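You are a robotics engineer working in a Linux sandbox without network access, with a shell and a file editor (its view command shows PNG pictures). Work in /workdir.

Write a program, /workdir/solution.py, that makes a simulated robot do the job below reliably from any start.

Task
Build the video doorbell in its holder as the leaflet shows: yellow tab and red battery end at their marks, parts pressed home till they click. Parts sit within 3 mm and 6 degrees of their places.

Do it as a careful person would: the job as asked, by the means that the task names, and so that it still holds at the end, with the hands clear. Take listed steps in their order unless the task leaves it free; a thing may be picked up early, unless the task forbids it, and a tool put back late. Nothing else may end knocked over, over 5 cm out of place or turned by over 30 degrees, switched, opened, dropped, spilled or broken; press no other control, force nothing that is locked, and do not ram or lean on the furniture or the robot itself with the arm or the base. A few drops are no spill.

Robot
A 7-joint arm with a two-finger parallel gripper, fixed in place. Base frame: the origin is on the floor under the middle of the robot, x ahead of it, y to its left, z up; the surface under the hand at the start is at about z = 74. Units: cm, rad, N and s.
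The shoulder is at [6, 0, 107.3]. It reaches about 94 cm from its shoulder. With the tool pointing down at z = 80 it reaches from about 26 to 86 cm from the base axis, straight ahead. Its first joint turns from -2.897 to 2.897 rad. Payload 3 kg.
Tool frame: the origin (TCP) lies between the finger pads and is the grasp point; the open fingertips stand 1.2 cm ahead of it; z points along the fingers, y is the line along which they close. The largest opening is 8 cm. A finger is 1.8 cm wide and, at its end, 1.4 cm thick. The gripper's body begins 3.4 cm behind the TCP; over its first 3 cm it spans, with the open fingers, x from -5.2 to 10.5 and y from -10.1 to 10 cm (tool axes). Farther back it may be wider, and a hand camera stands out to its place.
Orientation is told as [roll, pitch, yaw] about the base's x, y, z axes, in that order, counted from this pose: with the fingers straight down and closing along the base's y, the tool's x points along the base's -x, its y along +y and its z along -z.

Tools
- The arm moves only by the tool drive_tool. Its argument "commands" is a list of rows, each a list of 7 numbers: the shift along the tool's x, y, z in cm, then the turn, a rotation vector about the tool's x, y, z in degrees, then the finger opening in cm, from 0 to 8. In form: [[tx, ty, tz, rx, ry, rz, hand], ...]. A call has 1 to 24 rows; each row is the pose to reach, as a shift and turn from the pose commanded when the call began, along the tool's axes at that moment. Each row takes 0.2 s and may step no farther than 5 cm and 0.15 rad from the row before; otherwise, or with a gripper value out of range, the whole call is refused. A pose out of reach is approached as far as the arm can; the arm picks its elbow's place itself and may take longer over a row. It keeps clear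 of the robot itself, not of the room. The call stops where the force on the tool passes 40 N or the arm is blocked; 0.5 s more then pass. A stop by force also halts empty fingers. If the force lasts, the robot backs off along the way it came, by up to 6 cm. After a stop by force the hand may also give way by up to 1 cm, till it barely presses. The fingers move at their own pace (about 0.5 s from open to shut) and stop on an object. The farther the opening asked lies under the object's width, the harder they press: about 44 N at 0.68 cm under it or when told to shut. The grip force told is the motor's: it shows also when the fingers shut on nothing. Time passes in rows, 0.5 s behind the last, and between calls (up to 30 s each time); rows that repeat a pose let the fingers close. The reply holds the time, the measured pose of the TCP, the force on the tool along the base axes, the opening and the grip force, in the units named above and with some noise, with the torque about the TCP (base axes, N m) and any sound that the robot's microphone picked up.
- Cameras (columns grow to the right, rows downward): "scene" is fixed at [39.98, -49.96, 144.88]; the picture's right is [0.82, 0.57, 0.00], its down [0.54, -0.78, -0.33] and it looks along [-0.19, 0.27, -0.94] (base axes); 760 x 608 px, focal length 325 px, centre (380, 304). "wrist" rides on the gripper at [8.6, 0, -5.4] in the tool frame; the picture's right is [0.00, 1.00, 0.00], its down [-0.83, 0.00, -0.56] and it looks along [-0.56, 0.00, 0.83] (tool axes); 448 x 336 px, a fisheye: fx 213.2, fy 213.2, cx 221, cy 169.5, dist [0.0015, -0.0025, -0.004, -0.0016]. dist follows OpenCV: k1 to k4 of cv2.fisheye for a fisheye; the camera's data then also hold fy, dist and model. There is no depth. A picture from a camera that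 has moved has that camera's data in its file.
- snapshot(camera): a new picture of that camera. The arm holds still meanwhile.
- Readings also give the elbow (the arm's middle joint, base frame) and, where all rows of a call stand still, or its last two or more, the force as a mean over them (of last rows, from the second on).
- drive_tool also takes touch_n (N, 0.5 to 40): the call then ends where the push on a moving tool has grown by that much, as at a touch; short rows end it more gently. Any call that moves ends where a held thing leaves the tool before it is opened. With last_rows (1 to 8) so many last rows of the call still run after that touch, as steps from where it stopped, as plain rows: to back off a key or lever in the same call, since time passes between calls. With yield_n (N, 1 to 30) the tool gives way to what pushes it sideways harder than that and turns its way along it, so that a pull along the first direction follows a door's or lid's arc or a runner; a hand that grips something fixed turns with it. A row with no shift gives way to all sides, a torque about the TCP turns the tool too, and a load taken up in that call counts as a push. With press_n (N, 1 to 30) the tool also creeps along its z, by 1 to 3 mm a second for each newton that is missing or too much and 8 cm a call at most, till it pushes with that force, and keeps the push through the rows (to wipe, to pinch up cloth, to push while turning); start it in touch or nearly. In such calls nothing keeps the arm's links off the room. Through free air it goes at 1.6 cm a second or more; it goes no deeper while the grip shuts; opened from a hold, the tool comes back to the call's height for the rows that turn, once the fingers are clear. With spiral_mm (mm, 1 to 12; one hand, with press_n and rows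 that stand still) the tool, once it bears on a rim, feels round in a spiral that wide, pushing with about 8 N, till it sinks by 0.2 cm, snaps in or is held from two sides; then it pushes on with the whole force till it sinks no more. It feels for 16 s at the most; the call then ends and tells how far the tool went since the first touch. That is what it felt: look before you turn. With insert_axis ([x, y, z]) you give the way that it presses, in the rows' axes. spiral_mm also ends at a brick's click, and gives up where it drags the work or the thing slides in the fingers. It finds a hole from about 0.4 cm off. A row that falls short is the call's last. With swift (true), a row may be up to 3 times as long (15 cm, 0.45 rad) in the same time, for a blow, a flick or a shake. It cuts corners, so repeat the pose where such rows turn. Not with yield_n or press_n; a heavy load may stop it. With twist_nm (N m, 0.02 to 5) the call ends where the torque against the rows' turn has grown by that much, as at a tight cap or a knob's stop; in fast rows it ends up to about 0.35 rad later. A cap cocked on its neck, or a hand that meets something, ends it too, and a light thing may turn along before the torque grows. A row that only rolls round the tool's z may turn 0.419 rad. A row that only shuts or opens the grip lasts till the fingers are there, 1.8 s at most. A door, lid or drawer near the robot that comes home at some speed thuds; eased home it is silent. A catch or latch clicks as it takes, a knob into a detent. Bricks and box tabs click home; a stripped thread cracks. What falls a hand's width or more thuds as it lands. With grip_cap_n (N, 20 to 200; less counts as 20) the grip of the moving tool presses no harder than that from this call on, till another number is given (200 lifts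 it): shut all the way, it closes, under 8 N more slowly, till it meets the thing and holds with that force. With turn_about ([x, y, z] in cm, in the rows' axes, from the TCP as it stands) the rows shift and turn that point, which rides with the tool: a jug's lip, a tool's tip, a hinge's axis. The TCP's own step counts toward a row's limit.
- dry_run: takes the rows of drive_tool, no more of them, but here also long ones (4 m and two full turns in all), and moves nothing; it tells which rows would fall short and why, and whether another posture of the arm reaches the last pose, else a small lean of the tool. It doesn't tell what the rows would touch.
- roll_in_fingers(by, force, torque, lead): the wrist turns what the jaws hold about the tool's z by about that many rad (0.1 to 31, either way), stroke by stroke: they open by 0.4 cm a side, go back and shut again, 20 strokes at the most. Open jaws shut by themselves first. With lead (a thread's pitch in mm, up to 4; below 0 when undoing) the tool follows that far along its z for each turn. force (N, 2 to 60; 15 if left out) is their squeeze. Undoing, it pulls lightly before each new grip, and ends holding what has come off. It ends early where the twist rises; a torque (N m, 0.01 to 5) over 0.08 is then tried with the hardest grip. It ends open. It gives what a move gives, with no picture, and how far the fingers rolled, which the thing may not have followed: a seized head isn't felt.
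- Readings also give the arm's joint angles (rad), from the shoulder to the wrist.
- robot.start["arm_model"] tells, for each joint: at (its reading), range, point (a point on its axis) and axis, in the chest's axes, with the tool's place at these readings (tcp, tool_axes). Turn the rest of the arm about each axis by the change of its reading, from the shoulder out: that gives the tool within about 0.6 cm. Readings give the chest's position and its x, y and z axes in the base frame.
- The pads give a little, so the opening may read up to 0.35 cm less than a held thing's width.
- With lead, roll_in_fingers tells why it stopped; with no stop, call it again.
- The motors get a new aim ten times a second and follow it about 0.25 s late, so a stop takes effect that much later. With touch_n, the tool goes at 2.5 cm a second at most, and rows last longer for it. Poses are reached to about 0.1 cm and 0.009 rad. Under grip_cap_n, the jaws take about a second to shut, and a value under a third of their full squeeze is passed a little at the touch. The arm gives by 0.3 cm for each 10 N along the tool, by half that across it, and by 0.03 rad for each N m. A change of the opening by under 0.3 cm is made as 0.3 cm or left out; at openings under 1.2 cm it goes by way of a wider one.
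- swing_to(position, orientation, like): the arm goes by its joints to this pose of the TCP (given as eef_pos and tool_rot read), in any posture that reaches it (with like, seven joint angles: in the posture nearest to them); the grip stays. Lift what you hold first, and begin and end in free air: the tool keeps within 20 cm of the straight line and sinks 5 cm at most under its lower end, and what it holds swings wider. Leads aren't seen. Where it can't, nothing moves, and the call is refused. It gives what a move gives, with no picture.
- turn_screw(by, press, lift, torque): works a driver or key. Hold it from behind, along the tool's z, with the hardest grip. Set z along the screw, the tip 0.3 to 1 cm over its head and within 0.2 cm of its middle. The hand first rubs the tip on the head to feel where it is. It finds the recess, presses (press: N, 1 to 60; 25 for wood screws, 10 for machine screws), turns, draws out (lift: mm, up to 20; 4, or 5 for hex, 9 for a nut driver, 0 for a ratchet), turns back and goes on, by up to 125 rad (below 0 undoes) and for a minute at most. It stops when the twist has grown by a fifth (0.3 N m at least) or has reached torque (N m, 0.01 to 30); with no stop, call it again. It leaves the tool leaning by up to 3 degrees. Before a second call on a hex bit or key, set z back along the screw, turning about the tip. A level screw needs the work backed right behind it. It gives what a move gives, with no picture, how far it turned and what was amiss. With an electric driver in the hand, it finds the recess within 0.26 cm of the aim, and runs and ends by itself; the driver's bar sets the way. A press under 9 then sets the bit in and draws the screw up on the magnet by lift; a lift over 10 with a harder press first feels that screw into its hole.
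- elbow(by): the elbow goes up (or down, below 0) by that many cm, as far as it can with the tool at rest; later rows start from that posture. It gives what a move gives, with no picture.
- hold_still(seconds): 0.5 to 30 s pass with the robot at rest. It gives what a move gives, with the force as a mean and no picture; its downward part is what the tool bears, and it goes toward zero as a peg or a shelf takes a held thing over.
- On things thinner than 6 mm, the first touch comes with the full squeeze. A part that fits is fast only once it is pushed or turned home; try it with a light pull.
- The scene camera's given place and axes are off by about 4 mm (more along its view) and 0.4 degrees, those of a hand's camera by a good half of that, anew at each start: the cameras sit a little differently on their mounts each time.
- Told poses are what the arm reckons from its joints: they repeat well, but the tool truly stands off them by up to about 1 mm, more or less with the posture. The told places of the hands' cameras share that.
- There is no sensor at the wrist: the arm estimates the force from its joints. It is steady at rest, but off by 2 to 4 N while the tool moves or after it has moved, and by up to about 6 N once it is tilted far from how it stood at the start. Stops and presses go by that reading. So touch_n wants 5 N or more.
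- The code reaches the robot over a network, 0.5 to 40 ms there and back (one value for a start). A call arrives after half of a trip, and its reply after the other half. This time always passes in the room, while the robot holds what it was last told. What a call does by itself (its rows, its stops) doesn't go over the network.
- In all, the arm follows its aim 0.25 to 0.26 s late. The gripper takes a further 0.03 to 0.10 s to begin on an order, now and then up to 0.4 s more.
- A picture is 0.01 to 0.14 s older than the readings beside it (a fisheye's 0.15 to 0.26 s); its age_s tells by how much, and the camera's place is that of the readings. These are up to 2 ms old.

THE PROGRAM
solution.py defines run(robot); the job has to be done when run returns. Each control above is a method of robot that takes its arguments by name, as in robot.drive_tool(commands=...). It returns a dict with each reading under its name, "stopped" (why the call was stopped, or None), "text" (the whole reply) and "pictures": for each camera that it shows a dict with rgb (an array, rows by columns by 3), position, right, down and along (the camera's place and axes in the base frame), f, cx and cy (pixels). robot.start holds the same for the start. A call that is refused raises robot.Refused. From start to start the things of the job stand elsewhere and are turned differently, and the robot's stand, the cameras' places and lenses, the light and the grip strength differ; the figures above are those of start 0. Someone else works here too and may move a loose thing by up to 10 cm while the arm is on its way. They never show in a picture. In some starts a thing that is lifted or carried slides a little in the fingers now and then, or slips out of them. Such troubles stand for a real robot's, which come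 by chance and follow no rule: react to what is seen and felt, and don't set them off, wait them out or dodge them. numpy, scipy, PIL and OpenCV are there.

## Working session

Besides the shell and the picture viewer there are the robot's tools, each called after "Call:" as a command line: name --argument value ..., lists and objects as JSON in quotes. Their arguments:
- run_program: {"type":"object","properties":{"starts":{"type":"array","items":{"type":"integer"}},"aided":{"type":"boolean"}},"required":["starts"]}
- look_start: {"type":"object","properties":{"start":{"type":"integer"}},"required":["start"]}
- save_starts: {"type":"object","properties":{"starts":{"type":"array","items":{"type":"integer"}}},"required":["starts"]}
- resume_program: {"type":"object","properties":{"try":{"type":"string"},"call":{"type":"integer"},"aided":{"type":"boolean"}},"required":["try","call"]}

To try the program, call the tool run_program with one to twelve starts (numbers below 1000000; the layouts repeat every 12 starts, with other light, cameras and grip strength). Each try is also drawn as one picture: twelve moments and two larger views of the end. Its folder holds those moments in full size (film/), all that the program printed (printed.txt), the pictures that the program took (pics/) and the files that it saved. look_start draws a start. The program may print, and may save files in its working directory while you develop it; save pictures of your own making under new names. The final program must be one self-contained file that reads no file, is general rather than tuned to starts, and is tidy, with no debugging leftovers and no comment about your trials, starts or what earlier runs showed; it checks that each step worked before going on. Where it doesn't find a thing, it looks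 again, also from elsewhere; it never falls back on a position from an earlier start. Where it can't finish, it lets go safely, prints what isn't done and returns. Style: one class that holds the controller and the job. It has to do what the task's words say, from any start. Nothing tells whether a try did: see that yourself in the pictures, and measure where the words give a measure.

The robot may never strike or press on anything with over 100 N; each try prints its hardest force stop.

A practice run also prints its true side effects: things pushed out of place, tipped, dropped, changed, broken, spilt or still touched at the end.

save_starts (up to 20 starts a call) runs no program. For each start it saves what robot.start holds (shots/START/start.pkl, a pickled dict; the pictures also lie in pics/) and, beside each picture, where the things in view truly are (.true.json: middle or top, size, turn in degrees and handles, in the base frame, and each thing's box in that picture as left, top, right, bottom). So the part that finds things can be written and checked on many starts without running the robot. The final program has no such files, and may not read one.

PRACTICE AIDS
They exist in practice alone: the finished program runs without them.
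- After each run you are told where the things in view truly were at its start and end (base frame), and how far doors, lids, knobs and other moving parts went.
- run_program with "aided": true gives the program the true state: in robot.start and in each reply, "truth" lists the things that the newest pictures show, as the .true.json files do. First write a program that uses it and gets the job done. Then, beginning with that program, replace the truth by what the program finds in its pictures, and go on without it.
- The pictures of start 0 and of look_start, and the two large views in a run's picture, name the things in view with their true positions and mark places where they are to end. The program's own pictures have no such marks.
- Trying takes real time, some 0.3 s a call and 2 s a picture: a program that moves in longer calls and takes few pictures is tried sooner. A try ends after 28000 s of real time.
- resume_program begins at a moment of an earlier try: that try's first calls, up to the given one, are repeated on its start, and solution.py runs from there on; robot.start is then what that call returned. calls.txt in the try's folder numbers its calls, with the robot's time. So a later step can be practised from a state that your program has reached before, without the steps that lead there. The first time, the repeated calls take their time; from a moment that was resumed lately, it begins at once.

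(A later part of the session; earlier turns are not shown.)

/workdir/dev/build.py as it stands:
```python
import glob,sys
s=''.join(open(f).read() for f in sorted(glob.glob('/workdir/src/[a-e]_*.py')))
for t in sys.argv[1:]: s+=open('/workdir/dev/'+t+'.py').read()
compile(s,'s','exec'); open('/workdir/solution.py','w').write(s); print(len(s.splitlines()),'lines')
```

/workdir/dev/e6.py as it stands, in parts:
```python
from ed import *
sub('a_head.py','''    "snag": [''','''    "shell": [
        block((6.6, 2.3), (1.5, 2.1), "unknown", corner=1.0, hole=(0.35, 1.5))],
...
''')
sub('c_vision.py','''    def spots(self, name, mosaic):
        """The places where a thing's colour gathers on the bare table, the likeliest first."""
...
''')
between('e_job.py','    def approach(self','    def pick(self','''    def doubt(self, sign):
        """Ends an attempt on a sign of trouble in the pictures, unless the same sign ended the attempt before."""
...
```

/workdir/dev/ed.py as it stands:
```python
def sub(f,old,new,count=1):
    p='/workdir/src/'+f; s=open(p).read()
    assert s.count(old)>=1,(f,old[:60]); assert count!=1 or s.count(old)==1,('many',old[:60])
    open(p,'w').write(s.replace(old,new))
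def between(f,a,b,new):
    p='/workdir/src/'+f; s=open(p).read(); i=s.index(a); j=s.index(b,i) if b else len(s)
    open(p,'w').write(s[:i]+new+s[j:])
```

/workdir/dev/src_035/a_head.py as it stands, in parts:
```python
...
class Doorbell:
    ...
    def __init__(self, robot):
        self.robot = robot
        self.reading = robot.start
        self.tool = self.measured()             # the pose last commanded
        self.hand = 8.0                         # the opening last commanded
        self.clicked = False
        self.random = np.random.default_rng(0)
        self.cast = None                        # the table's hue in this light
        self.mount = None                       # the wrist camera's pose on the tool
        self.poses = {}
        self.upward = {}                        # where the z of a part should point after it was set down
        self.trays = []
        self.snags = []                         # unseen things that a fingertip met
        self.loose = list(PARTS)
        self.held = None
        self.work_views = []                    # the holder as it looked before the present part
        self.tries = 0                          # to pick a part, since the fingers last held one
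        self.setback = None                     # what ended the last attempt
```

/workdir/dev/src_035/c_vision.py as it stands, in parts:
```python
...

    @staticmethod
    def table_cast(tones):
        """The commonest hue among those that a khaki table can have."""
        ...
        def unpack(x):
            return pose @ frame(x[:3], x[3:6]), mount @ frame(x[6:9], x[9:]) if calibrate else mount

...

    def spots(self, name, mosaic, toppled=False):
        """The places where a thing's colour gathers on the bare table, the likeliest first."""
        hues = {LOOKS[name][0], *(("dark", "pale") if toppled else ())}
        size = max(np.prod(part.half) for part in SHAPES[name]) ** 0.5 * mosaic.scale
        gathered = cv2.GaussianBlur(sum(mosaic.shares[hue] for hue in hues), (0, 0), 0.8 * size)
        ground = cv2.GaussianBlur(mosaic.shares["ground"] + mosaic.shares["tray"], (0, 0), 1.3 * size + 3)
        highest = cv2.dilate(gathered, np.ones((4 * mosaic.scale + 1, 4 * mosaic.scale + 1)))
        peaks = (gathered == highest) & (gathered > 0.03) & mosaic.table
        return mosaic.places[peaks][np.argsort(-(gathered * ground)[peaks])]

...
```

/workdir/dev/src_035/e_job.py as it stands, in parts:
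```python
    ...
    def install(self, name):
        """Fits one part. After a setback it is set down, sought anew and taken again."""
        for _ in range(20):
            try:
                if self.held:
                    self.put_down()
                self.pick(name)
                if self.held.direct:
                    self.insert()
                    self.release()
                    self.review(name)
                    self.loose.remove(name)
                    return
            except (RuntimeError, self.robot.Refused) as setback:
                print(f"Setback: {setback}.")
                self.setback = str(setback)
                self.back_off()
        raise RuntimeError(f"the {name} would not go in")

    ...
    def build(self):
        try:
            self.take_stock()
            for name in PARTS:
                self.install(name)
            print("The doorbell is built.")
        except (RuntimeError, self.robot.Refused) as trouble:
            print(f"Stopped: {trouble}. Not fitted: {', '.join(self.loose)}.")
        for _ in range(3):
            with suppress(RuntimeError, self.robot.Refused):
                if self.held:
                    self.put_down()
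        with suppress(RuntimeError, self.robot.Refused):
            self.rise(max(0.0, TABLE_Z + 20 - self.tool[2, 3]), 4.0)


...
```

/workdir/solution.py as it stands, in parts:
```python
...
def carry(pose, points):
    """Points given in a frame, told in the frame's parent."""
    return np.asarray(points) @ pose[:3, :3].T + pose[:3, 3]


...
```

Call:
run_program --starts '[132,133,134,135,136,137,138,139,140,141,142,143]'

```text
start 132: the program ran to its end; ended at 577 s after 338 calls; force stops 0; side effects: none; picture: runs/039_start132/film.png
truly, at the start (base frame, cm): doorbell board middle [67.6, -28.6, 76.4], turned 134.0 degrees; speaker middle [55.1, -41.5, 75.6], turned -153.0 degrees; light ring middle [9.6, -70.4, 76.0], turned -91.0 degrees; lens seal middle [35.7, -39.2, 74.8], turned 79.0 degrees; doorbell module middle [26.6, -37.8, 75.0], turned 155.0 degrees; battery middle [27.2, -30.5, 74.8], turned 112.0 degrees; bell button middle [33.2, -57.6, 75.3], turned -71.0 degrees; doorbell cover middle [17.6, -63.1, 76.0], turned -137.0 degrees; lens bezel middle [68.3, -39.5, 74.5], turned -95.0 degrees; kit tray middle [14.2, -61.5, 74.8], turned -134.0 degrees
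truly, at the end (base frame, cm): light ring middle [35.1, -51.0, 76.9], turned 113.0 degrees; bell button middle [35.1, -51.0, 77.3], turned 86.0 degrees; doorbell cover middle [38.1, -48.0, 76.9], turned -135.0 degrees; lens bezel middle [41.0, -45.0, 78.4], turned -34.0 degrees; doorbell shell middle [38.1, -48.0, 75.4], turned -135.0 degrees; leaflet middle [55.0, -69.4, 87.3], turned -125.0 degrees; kit tray middle [55.4, -30.6, 74.8], turned -135.0 degrees; kit tray middle [14.2, -61.5, 74.8], turned -134.0 degrees
Setback: the light ring slid in the fingers.
Setback: the cover slid in the fingers.
Setback: the cover slipped out of the fingers.
The doorbell is built.

start 133: the program ran to its end; ended at 643 s after 370 calls; force stops 0; side effects: none; picture: runs/039_start133/film.png
truly, at the start (base frame, cm): doorbell board middle [61.0, 21.8, 75.5], turned 67.0 degrees; speaker middle [59.7, 31.2, 75.6], turned -26.0 degrees; light ring middle [75.7, -21.5, 75.2], turned -11.0 degrees; lens seal middle [57.7, -30.6, 75.6], turned 38.0 degrees; doorbell module middle [48.3, -0.7, 75.0], turned 48.0 degrees; battery middle [42.2, 27.6, 74.8], turned -134.0 degrees; bell button middle [39.5, -6.3, 74.9], turned 95.0 degrees; doorbell cover middle [64.4, -25.3, 76.0], turned -93.0 degrees; lens bezel middle [63.0, 14.9, 75.3], turned -104.0 degrees; kit tray middle [62.0, 22.3, 74.8], turned -89.0 degrees
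truly, at the end (base frame, cm): light ring middle [60.8, -6.2, 76.9], turned 66.0 degrees; bell button middle [60.8, -6.2, 77.3], turned -154.0 degrees; doorbell cover middle [60.8, -2.0, 76.9], turned -90.0 degrees; lens bezel middle [60.8, 2.2, 78.4], turned 25.0 degrees; doorbell shell middle [60.8, -2.0, 75.4], turned -90.0 degrees; leaflet middle [85.7, 9.5, 87.3], turned -88.0 degrees; kit tray middle [60.8, -26.5, 74.8], turned -90.0 degrees; kit tray middle [62.0, 22.3, 74.8], turned -89.0 degrees
Setback: the button slipped out of the fingers.
Setback: the button slipped out of the fingers.
Setback: the bezel slid in the fingers.
The doorbell is built.

start 134: the program ran to its end; ended at 476 s after 296 calls; force stops 0; side effects: none; picture: runs/039_start134/film.png
truly, at the start (base frame, cm): doorbell board middle [60.7, 27.6, 74.7], turned 6.0 degrees; speaker middle [76.4, -3.0, 74.8], turned -131.0 degrees; light ring middle [68.4, -25.0, 75.2], turned 160.0 degrees; lens seal middle [75.5, -8.2, 74.8], turned -121.0 degrees; doorbell module middle [77.7, -20.0, 75.0], turned -106.0 degrees; battery middle [51.8, 10.4, 74.8], turned -19.0 degrees; bell button middle [57.8, -41.7, 75.7], turned 152.0 degrees; doorbell cover middle [54.1, -12.7, 75.2], turned 113.0 degrees; lens bezel middle [38.6, 9.7, 74.5], turned -150.0 degrees; kit tray middle [65.8, 12.5, 74.8], turned -90.0 degrees; doorbell shell middle [65.8, -12.0, 75.4], turned -90.0 degrees
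truly, at the end (base frame, cm): light ring middle [65.8, -16.3, 76.9], turned -110.0 degrees; bell button middle [65.8, -16.3, 77.3], turned -109.0 degrees; doorbell cover middle [65.8, -12.0, 76.9], turned -91.0 degrees; lens bezel middle [65.8, -7.8, 78.4], turned -79.0 degrees; doorbell shell middle [65.8, -12.0, 75.4], turned -90.0 degrees; kit tray middle [65.8, 12.5, 74.8], turned -90.0 degrees; leaflet middle [91.8, -8.3, 87.3], turned -90.0 degrees; kit tray middle [52.5, -36.1, 74.8], turned -98.0 degrees
The doorbell is built.

start 135: the program ran to its end; ended at 599 s after 357 calls; force stops 0; side effects: none; picture: runs/039_start135/film.png
truly, at the start (base frame, cm): doorbell board middle [19.9, 70.0, 76.0], turned -141.0 degrees; speaker middle [38.7, 76.5, 74.8], turned 131.0 degrees; light ring middle [68.2, 20.6, 76.0], turned -154.0 degrees; lens seal middle [43.3, 35.9, 74.8], turned 38.0 degrees; doorbell module middle [37.2, 41.5, 75.0], turned 138.0 degrees; battery middle [55.9, 60.8, 74.8], turned -66.0 degrees; bell button middle [34.0, 44.7, 74.9], turned -133.0 degrees; doorbell cover middle [68.5, 32.5, 76.0], turned -68.0 degrees; lens bezel middle [17.3, 40.0, 74.5], turned -162.0 degrees; kit tray middle [65.8, 29.9, 74.8], turned -65.0 degrees; doorbell shell middle [44.4, 48.6, 75.4], turned -45.0 degrees
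truly, at the end (base frame, cm): light ring middle [47.4, 45.7, 76.9], turned -55.0 degrees; bell button middle [47.4, 45.7, 77.3], turned -77.0 degrees; doorbell cover middle [44.4, 48.7, 76.9], turned -45.0 degrees; lens bezel middle [41.4, 51.6, 78.4], turned -121.0 degrees; doorbell shell middle [44.4, 48.7, 75.4], turned -45.0 degrees; leaflet middle [69.9, 65.9, 87.3], turned -46.0 degrees; kit tray middle [27.1, 66.0, 74.8], turned -45.0 degrees; kit tray middle [65.8, 29.9, 74.8], turned -65.0 degrees
Setback: the battery slid in the fingers.
Setback: the button slipped out of the fingers.
The doorbell is built.

start 136: the program ran to its end; ended at 728 s after 391 calls; force stops 0; side effects: none; picture: runs/039_start136/film.png
truly, at the start (base frame, cm): doorbell board middle [72.8, 50.5, 76.4], turned 174.0 degrees; speaker middle [62.2, 18.7, 74.8], turned -48.0 degrees; light ring middle [84.7, -17.1, 75.2], turned -129.0 degrees; lens seal middle [47.7, -20.3, 74.8], turned -66.0 degrees; doorbell module middle [82.8, 13.4, 75.0], turned 44.0 degrees; battery middle [65.0, 34.9, 75.6], turned -96.0 degrees; bell button middle [79.6, 18.0, 74.9], turned 9.0 degrees; doorbell cover middle [74.2, -11.8, 76.0], turned -93.0 degrees; lens bezel middle [60.3, 23.6, 74.5], turned 168.0 degrees; kit tray middle [70.5, -12.9, 74.8], turned -90.0 degrees
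truly, at the end (base frame, cm): light ring middle [70.8, 8.8, 76.9], turned -97.0 degrees; bell button middle [70.8, 8.8, 77.3], turned 68.0 degrees; doorbell cover middle [70.8, 13.0, 76.9], turned -90.0 degrees; lens bezel middle [70.8, 17.2, 78.4], turned -148.0 degrees; doorbell shell middle [70.8, 13.0, 75.4], turned -90.0 degrees; kit tray middle [64.6, 40.7, 74.8], turned -89.0 degrees; leaflet middle [99.2, 10.3, 87.3], turned -87.0 degrees; kit tray middle [70.5, -12.9, 74.8], turned -90.0 degrees
Setback: the board slipped out of the fingers.
Setback: the module slipped out of the fingers.
Setback: the battery slipped out of the fingers.
Setback: the fingers did not close on the speaker as planned.
The doorbell is built.

start 137: the program ran to its end; ended at 499 s after 287 calls; force stops 0; side effects: none; picture: runs/039_start137/film.png
truly, at the start (base frame, cm): doorbell board middle [68.5, 9.5, 76.4], turned -96.0 degrees; speaker middle [45.7, 25.9, 74.8], turned 47.0 degrees; light ring middle [36.0, -31.0, 75.2], turned 8.0 degrees; lens seal middle [42.8, -26.4, 74.8], turned 163.0 degrees; doorbell module middle [48.3, -10.1, 75.0], turned 129.0 degrees; battery middle [59.7, 30.6, 75.6], turned 6.0 degrees; bell button middle [46.7, -4.2, 74.9], turned -20.0 degrees; doorbell cover middle [65.4, -31.8, 76.0], turned -95.0 degrees; lens bezel middle [60.0, 21.6, 75.3], turned 5.0 degrees; doorbell shell middle [60.8, -7.0, 75.4], turned -90.0 degrees; kit tray middle [62.0, 21.0, 74.8], turned -94.0 degrees; leaflet middle [85.6, -1.1, 87.3], turned -86.0 degrees
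truly, at the end (base frame, cm): light ring middle [60.8, -11.3, 76.9], turned 124.0 degrees; bell button middle [60.8, -11.2, 77.3], turned 41.0 degrees; doorbell cover middle [60.8, -7.0, 76.9], turned -90.0 degrees; lens bezel middle [60.8, -2.8, 78.4], turned 56.0 degrees; doorbell shell middle [60.8, -7.0, 75.4], turned -90.0 degrees; leaflet middle [85.6, -1.1, 87.3], turned -86.0 degrees; kit tray middle [62.0, 21.0, 74.8], turned -94.0 degrees; kit tray middle [61.8, -32.9, 74.8], turned -92.0 degrees
The doorbell is built.

start 138: the program ran to its end; ended at 645 s after 358 calls; force stops 0; side effects: none; picture: runs/039_start138/film.png
truly, at the start (base frame, cm): doorbell board middle [49.6, 53.0, 75.2], turned -13.0 degrees; speaker middle [22.1, 47.5, 74.8], turned 33.0 degrees; light ring middle [64.8, 3.6, 75.2], turned 142.0 degrees; lens seal middle [61.3, 49.0, 74.8], turned -149.0 degrees; doorbell module middle [34.3, 63.2, 75.8], turned 162.0 degrees; battery middle [21.0, 70.1, 75.6], turned 67.0 degrees; bell button middle [74.4, 25.5, 75.7], turned 150.0 degrees; doorbell cover middle [63.7, 23.0, 76.0], turned 120.0 degrees; lens bezel middle [40.7, 35.7, 74.5], turned 140.0 degrees; kit tray middle [27.4, 66.2, 74.8], turned -43.0 degrees; doorbell shell middle [47.9, 45.1, 75.4], turned -45.0 degrees
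truly, at the end (base frame, cm): light ring middle [50.9, 42.1, 76.9], turned -50.0 degrees; bell button middle [50.9, 42.1, 77.3], turned -106.0 degrees; doorbell cover middle [48.0, 45.1, 76.9], turned -45.0 degrees; lens bezel middle [45.0, 48.1, 78.4], turned -136.0 degrees; doorbell shell middle [48.0, 45.1, 75.4], turned -45.0 degrees; leaflet middle [62.3, 68.4, 87.3], turned -48.0 degrees; kit tray middle [27.4, 66.2, 74.8], turned -43.0 degrees; kit tray middle [63.6, 27.5, 74.8], turned -48.0 degrees
Setback: the module slipped out of the fingers.
Setback: the button slipped out of the fingers.
Setback: the light ring slid in the fingers.
The doorbell is built.

start 139: the program ran to its end; ended at 434 s after 279 calls; force stops 0; side effects: none; picture: runs/039_start139/film.png
truly, at the start (base frame, cm): doorbell board middle [21.8, 48.4, 76.4], turned 81.0 degrees; speaker middle [49.7, 57.4, 74.8], turned 119.0 degrees; light ring middle [76.5, 20.6, 76.0], turned 90.0 degrees; lens seal middle [36.5, 34.5, 74.8], turned -52.0 degrees; doorbell module middle [53.6, 51.1, 75.0], turned 57.0 degrees; battery middle [11.3, 65.4, 74.8], turned 116.0 degrees; bell button middle [40.8, 39.7, 74.9], turned -153.0 degrees; doorbell cover middle [61.3, 18.6, 76.0], turned 156.0 degrees; lens bezel middle [41.3, 66.3, 74.5], turned 179.0 degrees; kit tray middle [67.0, 22.7, 74.8], turned -15.0 degrees
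truly, at the end (base frame, cm): light ring middle [50.9, 42.1, 76.9], turned -166.0 degrees; bell button middle [50.9, 42.1, 77.3], turned -100.0 degrees; doorbell cover middle [47.9, 45.1, 76.9], turned -45.0 degrees; lens bezel middle [45.0, 48.1, 78.4], turned -119.0 degrees; doorbell shell middle [47.9, 45.1, 75.4], turned -45.0 degrees; leaflet middle [64.4, 68.5, 87.3], turned -44.0 degrees; kit tray middle [27.6, 56.8, 74.8], turned -49.0 degrees; kit tray middle [67.0, 22.7, 74.8], turned -15.0 degrees
Setback: the fingers did not close on the seal as planned.
The doorbell is built.

start 140: the program ran to its end; ended at 491 s after 284 calls; force stops 0; side effects: none; picture: runs/039_start140/film.png
truly, at the start (base frame, cm): doorbell board middle [59.4, 23.9, 76.0], turned -9.0 degrees; speaker middle [49.5, 12.6, 74.8], turned 143.0 degrees; light ring middle [47.4, -3.9, 75.2], turned 117.0 degrees; lens seal middle [58.2, -45.3, 74.8], turned -140.0 degrees; doorbell module middle [68.9, 2.4, 75.0], turned 146.0 degrees; battery middle [66.9, 16.5, 75.6], turned -102.0 degrees; bell button middle [50.0, 1.3, 74.9], turned 150.0 degrees; doorbell cover middle [58.4, -25.4, 76.0], turned 154.0 degrees; lens bezel middle [48.7, 7.1, 74.5], turned -21.0 degrees; kit tray middle [64.2, 25.8, 74.8], turned -93.0 degrees; doorbell shell middle [60.8, -2.0, 75.4], turned -90.0 degrees
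truly, at the end (base frame, cm): light ring middle [60.7, -6.2, 76.9], turned -162.0 degrees; bell button middle [60.7, -6.2, 77.3], turned -151.0 degrees; doorbell cover middle [60.8, -2.0, 76.9], turned -90.0 degrees; lens bezel middle [60.8, 2.2, 78.4], turned 41.0 degrees; doorbell shell middle [60.8, -2.0, 75.4], turned -90.0 degrees; leaflet middle [86.3, -11.0, 87.3], turned -86.0 degrees; kit tray middle [59.9, -25.4, 74.8], turned -90.0 degrees; kit tray middle [64.2, 25.8, 74.8], turned -93.0 degrees
Setback: the module slid in the fingers.
The doorbell is built.

start 141: the program ran to its end; ended at 453 s after 278 calls; force stops 0; side effects: none; picture: runs/039_start141/film.png
truly, at the start (base frame, cm): doorbell board middle [54.9, 21.2, 76.4], turned -142.0 degrees; speaker middle [66.9, 34.5, 75.6], turned 118.0 degrees; light ring middle [82.7, -19.3, 75.2], turned -83.0 degrees; lens seal middle [51.0, -6.7, 74.8], turned 133.0 degrees; doorbell module middle [49.8, 11.8, 75.0], turned -129.0 degrees; battery middle [63.3, 40.2, 75.6], turned -43.0 degrees; bell button middle [59.5, -7.3, 75.3], turned -70.0 degrees; doorbell cover middle [54.6, -25.2, 76.0], turned -38.0 degrees; lens bezel middle [72.0, 8.6, 74.5], turned -177.0 degrees; kit tray middle [63.1, 30.9, 74.8], turned -104.0 degrees; doorbell shell middle [60.8, 3.0, 75.4], turned -90.0 degrees
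truly, at the end (base frame, cm): light ring middle [60.8, -1.3, 76.9], turned 2.0 degrees; bell button middle [60.8, -1.3, 77.3], turned -66.0 degrees; doorbell cover middle [60.8, 2.9, 76.9], turned -90.0 degrees; lens bezel middle [60.8, 7.1, 78.4], turned -100.0 degrees; doorbell shell middle [60.8, 2.9, 75.4], turned -90.0 degrees; kit tray middle [63.0, 30.9, 74.8], turned -104.0 degrees; leaflet middle [88.4, 13.7, 87.3], turned -91.0 degrees; kit tray middle [57.2, -24.3, 74.8], turned -71.0 degrees
Setback: the seal slipped out of the fingers.
The doorbell is built.

start 142: the program ran to its end; ended at 510 s after 299 calls; force stops 0; side effects: none; picture: runs/039_start142/film.png
truly, at the start (base frame, cm): doorbell board middle [18.4, 55.1, 75.6], turned 160.0 degrees; speaker middle [39.2, 51.1, 74.8], turned 170.0 degrees; light ring middle [37.8, 41.7, 75.2], turned -76.0 degrees; lens seal middle [46.8, 31.9, 74.8], turned -21.0 degrees; doorbell module middle [51.8, 61.2, 75.0], turned 158.0 degrees; battery middle [24.7, 82.9, 74.8], turned 83.0 degrees; bell button middle [55.0, 47.0, 74.9], turned -171.0 degrees; doorbell cover middle [69.9, 32.9, 76.0], turned -48.0 degrees; lens bezel middle [31.3, 52.8, 75.3], turned -8.0 degrees; kit tray middle [30.6, 62.4, 74.8], turned -45.0 degrees; doorbell shell middle [47.9, 45.1, 75.4], turned -45.0 degrees
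truly, at the end (base frame, cm): light ring middle [50.9, 42.1, 76.9], turned -7.0 degrees; bell button middle [50.9, 42.1, 77.3], turned -105.0 degrees; doorbell cover middle [48.0, 45.1, 76.9], turned -45.0 degrees; lens bezel middle [45.0, 48.1, 78.4], turned 68.0 degrees; doorbell shell middle [48.0, 45.1, 75.4], turned -45.0 degrees; kit tray middle [30.5, 62.6, 74.8], turned -45.0 degrees; leaflet middle [72.8, 59.6, 87.3], turned -47.0 degrees; kit tray middle [68.2, 29.5, 74.8], turned -45.0 degrees
The doorbell is built.

start 143: the program ran to its end; ended at 577 s after 341 calls; force stops 0; side effects: none; picture: runs/039_start143/film.png
truly, at the start (base frame, cm): doorbell board middle [46.2, 33.7, 74.7], turned 129.0 degrees; speaker middle [63.0, 47.4, 74.8], turned 158.0 degrees; light ring middle [75.7, 27.0, 75.2], turned -69.0 degrees; lens seal middle [64.6, 41.4, 74.8], turned -33.0 degrees; doorbell module middle [55.4, 52.1, 75.0], turned -166.0 degrees; battery middle [33.7, 50.3, 75.6], turned -55.0 degrees; bell button middle [56.1, 28.1, 74.9], turned -119.0 degrees; doorbell cover middle [70.4, 20.6, 76.0], turned 157.0 degrees; lens bezel middle [14.4, 49.6, 74.5], turned 59.0 degrees
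truly, at the end (base frame, cm): light ring middle [54.5, 38.6, 76.9], turned 28.0 degrees; bell button middle [54.5, 38.6, 77.3], turned -42.0 degrees; doorbell cover middle [51.5, 41.6, 76.9], turned -45.0 degrees; lens bezel middle [48.6, 44.6, 78.4], turned 100.0 degrees; doorbell shell middle [51.5, 41.6, 75.4], turned -45.0 degrees; leaflet middle [72.7, 59.0, 87.3], turned -42.0 degrees; kit tray middle [34.2, 58.9, 74.8], turned -45.0 degrees; kit tray middle [66.8, 19.3, 74.8], turned -43.0 degrees
Setback: the fingers did not close on the button as planned.
The doorbell is built.
```

```bash
cd /workdir/dev; export OMP_NUM_THREADS=1 OPENBLAS_NUM_THREADS=1; python sm.py 039 2>&1 | cut -c1-400; for s in 132 136 140; do grep -B1 "insert True" ../runs/039_start$s/trace.txt | grep " at " | tr -s ' ' | tr '\n' ';'; echo; done
```

```text
039_start132 577.2s boa:D mod:Dp bat:Dp spe:nD but:D lig:D(0.36)!slid D sea:D cov:D(0.36)!slid D!slip Dp bez:Dp
039_start133 643.4s boa:D mod:Dp bat:Dsp spe:nD but:?#D!slip D!slip nnD(0.83)p lig:D sea:D cov:Dp bez:D(0.40)!slid Dp
039_start134 476.5s boa:nD mod:Dp bat:Dp spe:nD but:Dp lig:D sea:D cov:Dp bez:Dp
039_start135 599.4s boa:D mod:Dp bat:nD(0.65)!slid Dp spe:wnD(0.80) but:?#D!slip D(0.80)p lig:D sea:D cov:Dp bez:Dp
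039_start136 728.3s boa:?#n!slip nD mod:n!slip Dp bat:D!slip nDp spe:D!close Ds but:Dp lig:nD sea:D cov:Dp bez:Dp
039_start137 499.0s boa:nD mod:Dp bat:Dp spe:D but:D(0.81)p lig:Ds sea:D cov:Dp bez:Dp
039_start138 645.0s boa:nD mod:D!slip WDDp bat:Dp spe:D(0.76) but:D!slip Dp lig:D(0.54)!slid D sea:D cov:Dp bez:Dp
039_start139 434.3s boa:D mod:Dp bat:Dp spe:D but:Dp lig:D sea:D!close D cov:Dp bez:Dp
039_start140 491.1s boa:D mod:D(0.67)!slid Dp bat:Dsp spe:D but:D(0.87)p lig:Ds sea:D cov:Dp bez:Dp
039_start141 452.7s boa:D mod:Dp bat:Dp spe:D but:Dp lig:D sea:D!slip D cov:Dp bez:Dp
039_start142 509.7s boa:D mod:Dp bat:nDp spe:nD but:Dp lig:D sea:D cov:Dp bez:Dp
039_start143 576.7s boa:D mod:Dp bat:nDp spe:nD but:D!close D(0.79)p lig:wD sea:D cov:Dp bez:Dp
 62 94.9 at h 1.90 xy -0.03 0.03 F -2; 87 156.1 at h 1.77 xy 0.01 0.08 F 5;112 192.0 at h 1.74 xy -0.03 0.02 F 6;154 277.3 at h 1.68 xy -0.03 0.01 F -2;179 315.9 at h 2.45 xy 0.01 0.01 F -2;221 397.0 at h 1.58 xy 0.04 0.08 F -1;245 430.6 at h 2.67 xy -0.01 0.06 F -1;306 529.3 at h 1.75 xy -0.01 0.08 F 6;331 566.6 at h 3.69 xy 0.02 0.03 F 8;
 96 178.2 at h 1.84 xy 0.03 0.01 F 2;140 306.0 at h 1.47 xy 0.01 0.08 F 9;204 425.0 at h 1.71 xy 0.01 0.05 F 9;245 498.4 at h 1.63 xy -0.17 0.12 F 2;270 533.2 at h 2.39 xy 0.03 0.12 F 12;311 609.1 at h 1.70 xy 0.02 0.02 F 1;335 643.8 at h 2.66 xy 0.02 0.02 F 2;359 683.2 at h 1.76 xy 0.00 0.07 F 10;384 717.4 at h 3.56 xy 0.03 0.01 F 12;
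 60 91.5 at h 1.85 xy 0.03 0.03 F 0;104 193.5 at h 1.73 xy -0.02 0.06 F 8;130 236.9 at h 1.76 xy 0.12 -0.15 F 8;154 281.2 at h 1.65 xy -0.05 0.01 F 0;179 316.8 at h 2.22 xy 0.03 0.03 F 7;204 371.3 at h 1.53 xy -0.00 -0.15 F 4;228 407.4 at h 2.70 xy -0.05 0.01 F 2;252 445.6 at h 1.71 xy 0.04 0.01 F 6;277 480.9 at h 3.61 xy 0.03 -0.01 F 8;
```

View /workdir/runs/039_start136/film.png

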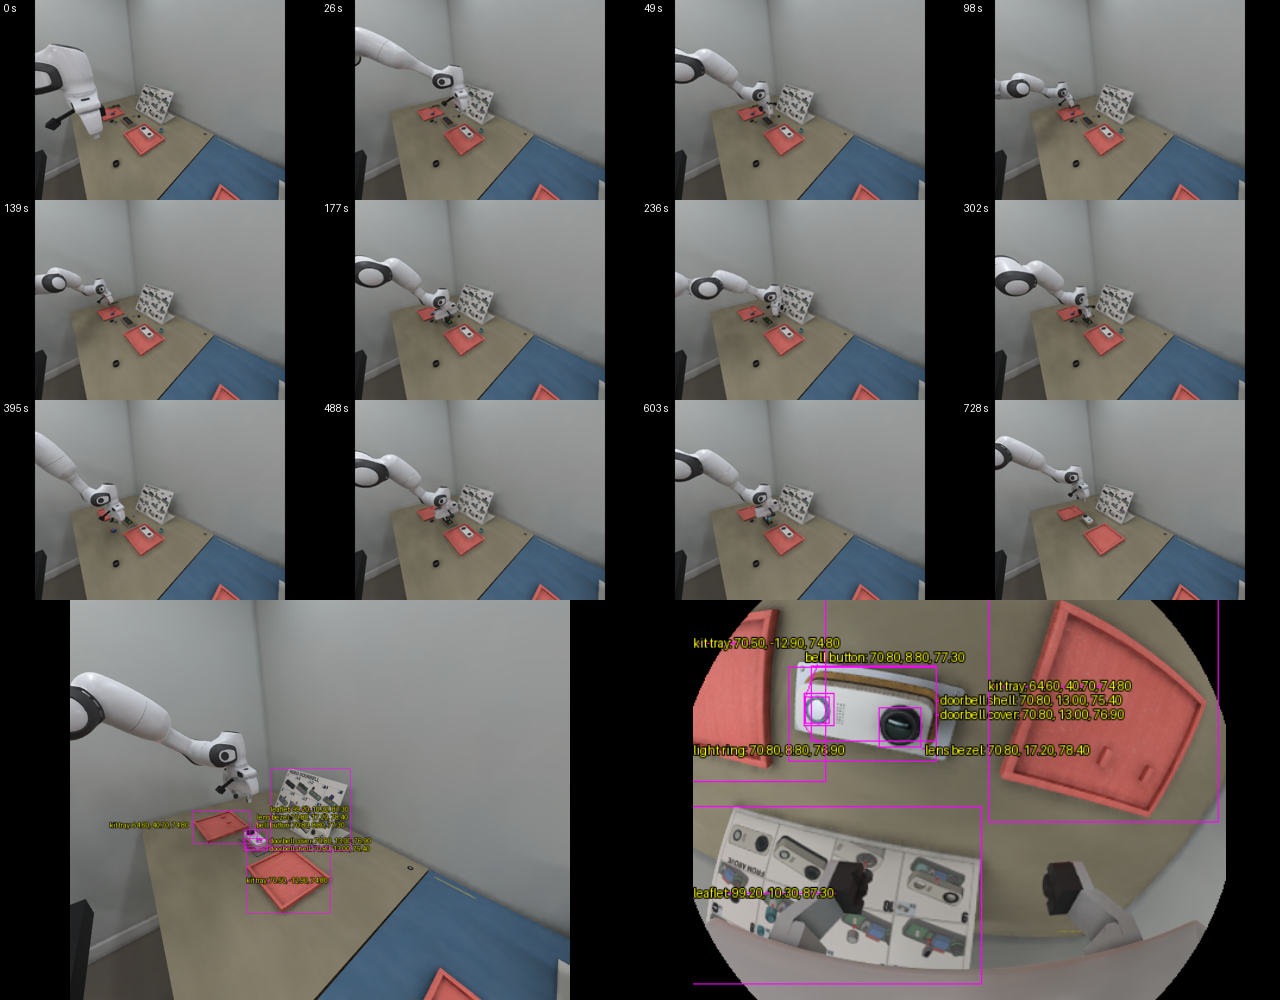

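```bash
cd /workdir/runs; ls -d */ | sed 's/_start.*//' | sort | uniq -c | tr '\n' ' '; echo; for r in 027 032 033; do for d in ${r}_start*; do awk '/==/{n=$4" "$5} / review /{ if (match($0,/\[true[^]]*\]/)) printf "%s%s ", substr(n,1,3), substr($0,RSTART+5,RLENGTH-6)}' $d/trace.txt; echo; done; done | cut -c1-330 | head -30
```

```text
      1 002       1 003       1 004       1 005       1 006       1 007       1 008       1 009       1 010       1 011       1 012       3 013       9 014       1 015      12 016       2 017       4 018      12 019       4 020       4 021      12 022      12 023      12 024       6 025       1 026       6 027      12 028       3 029       1 030       4 031       6 032       6 033       4 034       1 035       1 036       1 037       1 038      12 039 
boa 0.1 -0.1 z1.5 y0 t0 mod -4.2 0.0 z1.7 y0 t0 bat -0.6 0.0 z1.7 y0 t0 spe 1.8 -0.3 z1.7 y0 t0 but 4.3 0.1 z2.4 y111 t0 lig 4.2 -0.0 z1.7 y144 t0 sea -4.1 0.0 z2.1 y-132 t180 cov 0.0 0.0 z1.7 y0 t0 bez -4.2 0.0 z3.9 y-4 t0 
boa 0.0 0.0 z1.5 y-1 t0 mod -4.2 0.1 z1.7 y0 t0 bat -0.6 0.0 z1.7 y0 t0 spe 1.9 -0.3 z1.7 y179 t0 but 4.3 -0.0 z2.4 y-15 t0 lig 4.3 -0.0 z1.7 y-21 t0 sea -4.2 0.0 z2.1 y42 t0 cov 0.0 0.0 z1.7 y0 t0 bez -4.2 0.0 z3.9 y-102 t0 
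boa 0.0 0.0 z1.5 y0 t0 mod -4.1 -0.1 z1.7 y1 t0 bat -0.6 0.1 z1.7 y0 t0 spe 1.8 -0.4 z1.7 y0 t0 but 4.2 0.1 z2.4 y-37 t0 lig 4.2 0.1 z1.7 y20 t0 sea -4.2 0.1 z2.1 y167 t0 cov 0.0 0.0 z1.7 y0 t0 bez -4.2 0.0 z3.9 y-178 t0 
boa 0.1 -0.0 z1.5 y0 t0 mod -4.2 0.1 z1.7 y0 t0 bat -0.5 0.1 z1.7 y0 t0 spe 1.9 -0.3 z1.7 y0 t0 but 4.2 -0.0 z2.4 y155 t0 lig 4.3 -0.1 z1.7 y72 t0 sea -4.1 0.1 z2.1 y179 t180 
boa 0.0 0.0 z1.5 y-1 t0 mod -4.2 0.1 z1.7 y1 t0 bat -0.6 0.0 z1.7 y0 t0 spe 1.8 -0.3 z1.7 y-180 t0 but 4.2 0.1 z2.4 y147 t0 lig 4.2 0.1 z1.7 y31 t0 sea -4.2 0.0 z2.1 y-19 t0 cov 0.0 0.0 z1.7 y0 t0 bez -4.2 0.0 z3.9 y166 t0 
boa 0.1 0.1 z1.5 y-1 t0 mod -4.2 0.1 z1.7 y1 t0 bat -0.5 -0.1 z1.7 y1 t0 spe 1.9 -0.4 z1.7 y1 t0 but 4.2 -0.0 z2.4 y13 t0 
boa 0.1 -0.0 z1.5 y0 t0 mod -4.2 0.0 z1.7 y1 t0 bat -0.5 0.0 z1.7 y0 t0 spe 1.9 -0.2 z1.7 y0 t0 but 4.3 0.1 z2.4 y146 t0 lig 4.2 0.1 z1.7 y-147 t0 sea -4.2 0.1 z2.1 y21 t0 cov 0.0 0.0 z1.7 y0 t0 bez -4.2 0.0 z3.9 y138 t0 
boa 0.0 0.0 z1.5 y0 t0 mod -4.1 0.0 z1.7 y1 t0 bat -0.6 0.0 z1.7 y1 t0 spe 1.9 -0.3 z1.7 y-180 t0 but 4.2 -0.1 z2.4 y-123 t0 lig 4.2 -0.0 z1.7 y50 t0 sea -4.2 0.1 z2.1 y-88 t0 cov 0.0 0.0 z1.7 y0 t0 
boa 0.0 0.0 z1.5 y0 t0 mod -4.2 0.1 z1.7 y0 t0 bat -0.6 0.1 z1.7 y0 t0 spe 1.9 -0.4 z1.7 y-180 t0 but 4.2 -0.0 z2.4 y-29 t0 lig 4.2 -0.0 z1.7 y26 t0 sea -4.2 -0.1 z2.1 y164 t0 cov 0.0 0.0 z1.7 y0 t0 bez -4.1 0.0 z3.9 y-87 t0 
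boa 0.0 0.0 z1.5 y0 t0 mod -4.2 0.1 z1.7 y0 t0 bat -0.6 0.1 z1.7 y0 t0 spe 1.9 -0.3 z1.7 y-179 t0 but 4.3 -0.0 z2.4 y149 t0 lig 4.3 0.1 z1.7 y-98 t0 sea -4.1 0.0 z2.1 y-95 t180 cov 0.0 0.0 z1.7 y0 t0 bez -4.2 0.0 z3.9 y0 t0 
boa 0.0 0.0 z1.5 y-1 t0 mod -4.2 0.1 z1.7 y0 t0 bat -0.6 0.1 z1.7 y0 t0 spe 1.8 -0.3 z1.7 y-180 t0 but 4.2 -0.0 z2.4 y20 t0 lig 4.2 -0.0 z1.7 y124 t0 sea -4.2 0.1 z2.1 y-170 t0 
boa 0.0 0.0 z1.5 y0 t0 mod -4.2 0.0 z1.7 y0 t0 bat -0.5 0.0 z1.7 y1 t0 spe 1.9 -0.3 z1.7 y-179 t0 but 4.2 0.1 z2.4 y-104 t0 lig 4.2 -0.0 z1.7 y168 t0 sea -4.2 0.0 z2.1 y-126 t0 cov 0.0 0.0 z1.7 y0 t0 bez -4.2 0.0 z3.9 y46 t0 
boa 0.1 -0.1 z1.5 y0 t0 mod -4.4 0.1 z1.7 y-2 t4 bat -0.6 0.0 z1.7 y0 t0 spe 2.0 -0.3 z1.7 y-180 t0 but 4.2 -0.0 z2.4 y87 t0 lig 4.2 -0.0 z1.7 y77 t0 sea -4.1 0.1 z2.1 y-151 t0 cov 0.0 0.0 z1.7 y0 t0 bez -4.2 0.0 z3.9 y169 t0 
boa 0.0 0.0 z1.5 y0 t0 mod -4.1 0.0 z1.7 y1 t0 bat -0.6 0.0 z1.7 y0 t0 spe 1.9 -0.3 z1.7 y0 t0 but 4.2 -0.1 z2.4 y-93 t0 lig 4.2 -0.0 z1.7 y53 t0 sea -4.1 0.0 z2.1 y-163 t0 cov 0.0 0.0 z1.7 y0 t0 bez -4.2 0.0 z3.9 y-111 t0 
boa 0.1 0.1 z1.5 y0 t0 mod -4.2 0.1 z1.7 y0 t0 bat -0.6 0.0 z1.7 y0 t0 spe 1.9 -0.4 z1.7 y179 t0 but 4.2 -0.1 z2.4 y101 t0 lig 4.2 -0.1 z1.7 y83 t0 sea -4.2 0.0 z2.1 y-127 t0 cov 0.0 0.0 z1.7 y0 t0 
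boa 0.0 0.0 z1.5 y-1 t0 mod -4.2 0.0 z1.7 y0 t0 bat -0.6 0.1 z1.7 y0 t0 spe 1.9 -0.2 z1.7 y-180 t0 but 4.3 0.1 z2.4 y-20 t0 lig 4.3 -0.0 z1.7 y-14 t0 sea -4.1 0.0 z2.1 y47 t0 cov 0.0 0.0 z1.7 y0 t0 bez -4.2 0.0 z3.9 y75 t0 
boa 0.0 0.0 z1.5 y0 t0 mod -4.2 0.1 z1.7 y0 t0 bat -0.6 0.0 z1.7 y0 t0 spe 1.9 -0.4 z1.7 y0 t0 but 4.2 -0.0 z2.4 y63 t0 lig 4.3 -0.1 z1.7 y-106 t0 sea -4.2 0.1 z2.1 y-138 t0 cov 0.0 0.0 z1.7 y0 t0 bez -4.2 0.1 z3.9 y-103 t0 
boa -0.1 0.1 z1.5 y0 t0 mod -4.2 0.0 z1.7 y-1 t0 bat -0.6 0.1 z1.7 y0 t0 spe 1.8 -0.3 z1.7 y-180 t0 but 4.1 -0.0 z2.4 y-55 t0 lig 4.2 -0.0 z1.7 y-30 t0 sea -4.2 -0.1 z2.1 y154 t0 cov 0.0 0.0 z1.7 y0 t0 bez -4.2 0.1 z3.9 y24 t0 
```

```bash
cd /workdir/dev; grep -l Traceback ../runs/0[2-3]*/printed.txt; python - <<'E'
from ed import *
sub('a_head.py','''        self.reading = robot.start
''','''        self.troubles = (RuntimeError, ValueError, cv2.error, robot.Refused)
        self.reading = robot.start
''')
sub('e_job.py','except (RuntimeError, self.robot.Refused) as setback','except self.troubles as setback')
sub('e_job.py','except (RuntimeError, self.robot.Refused) as trouble','except self.troubles as trouble')
sub('e_job.py','suppress(RuntimeError, self.robot.Refused)','suppress(*self.troubles)',2)
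E
python build.py; cd ..; awk 'length>120{print FILENAME": "FNR}' solution.py; python -m pyflakes solution.py 2>&1 | head; python - <<'E'
import ast,re,collections
s=open('/workdir/solution.py').read(); t=ast.parse(s)
names=[n.name for n in ast.walk(t) if isinstance(n,(ast.FunctionDef,ast.ClassDef))]
for n in t.body:
    if isinstance(n,ast.Assign):
        names+=[x.id for tg in n.targets for x in ast.walk(tg) if isinstance(x,ast.Name)]
    if isinstance(n,(ast.Import,ast.ImportFrom)): names+=[(a.asname or a.name) for a in n.names]
print('used once:',[n for n in names if len(re.findall(r'\b'+n+r'\b',s))<2])
at=collections.Counter(re.findall(r'self\.(\w+)',s)); print('attrs once:',[a for a,c in at.items() if c==1 and a not in names])
for f in ast.walk(t):
    if isinstance(f,ast.FunctionDef):
        st={x.id for x in ast.walk(f) if isinstance(x,ast.Name) and isinstance(x.ctx,ast.Store)}|{a.arg for a in f.args.args}
        ld={x.id for x in ast.walk(f) if isinstance(x,ast.Name) and isinstance(x.ctx,ast.Load)}
        u=st-ld-{'_'}
        if u: print(f.name,u)
E
grep -n -i -E "truth|open\(|pickle|trial|start [0-9]|debug|TODO|earlier run" solution.py
```

```text
1408 lines
python3.13: No module named pyflakes
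used once: ['run', '__init__']
attrs once: []
spots {'self'}
747:            trial, trial_mount = unpack(x)
748:            return np.concatenate([((self.project(view, carry(trial, points), trial_mount) - found) * normals).sum(1)
```

```bash
cd /workdir/dev; python - <<'E'
from ed import *
sub('c_vision.py','    def spots(self, name, mosaic, toppled=False):','    @staticmethod\n    def spots(name, mosaic, toppled=False):')
sub('c_vision.py','trial, trial_mount = unpack(x)','guess, guess_mount = unpack(x)')
sub('c_vision.py','carry(trial, points), trial_mount)','carry(guess, points), guess_mount)')
E
python build.py; cp ../solution.py solution_final.py; md5sum ../solution.py; tail -32 ../solution.py
```

```text
1409 lines
49bf1d8b28b4b0b874f31df97efd3d96  ../solution.py
            except self.troubles as setback:
                print(f"Setback: {setback}.")
                self.setback = str(setback)
                self.back_off()
        raise RuntimeError(f"the {name} would not go in")

    def back_off(self):
        """Frees empty fingers from what is around them and raises them."""
        if not self.held:
            self.hand = min(8.0, self.reading["opening"] + 0.8)
            self.stay(3)
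            self.move(self.tool @ frame((0, 0, -2.5)), 1.3)
            self.lift()

    def build(self):
        try:
            self.take_stock()
            for name in PARTS:
                self.install(name)
            print("The doorbell is built.")
        except self.troubles as trouble:
            print(f"Stopped: {trouble}. Not fitted: {', '.join(self.loose)}.")
        for _ in range(3):
            with suppress(*self.troubles):
                if self.held:
                    self.put_down()
        with suppress(*self.troubles):
            self.rise(max(0.0, TABLE_Z + 20 - self.tool[2, 3]), 4.0)


def run(robot):
    Doorbell(robot).build()
```

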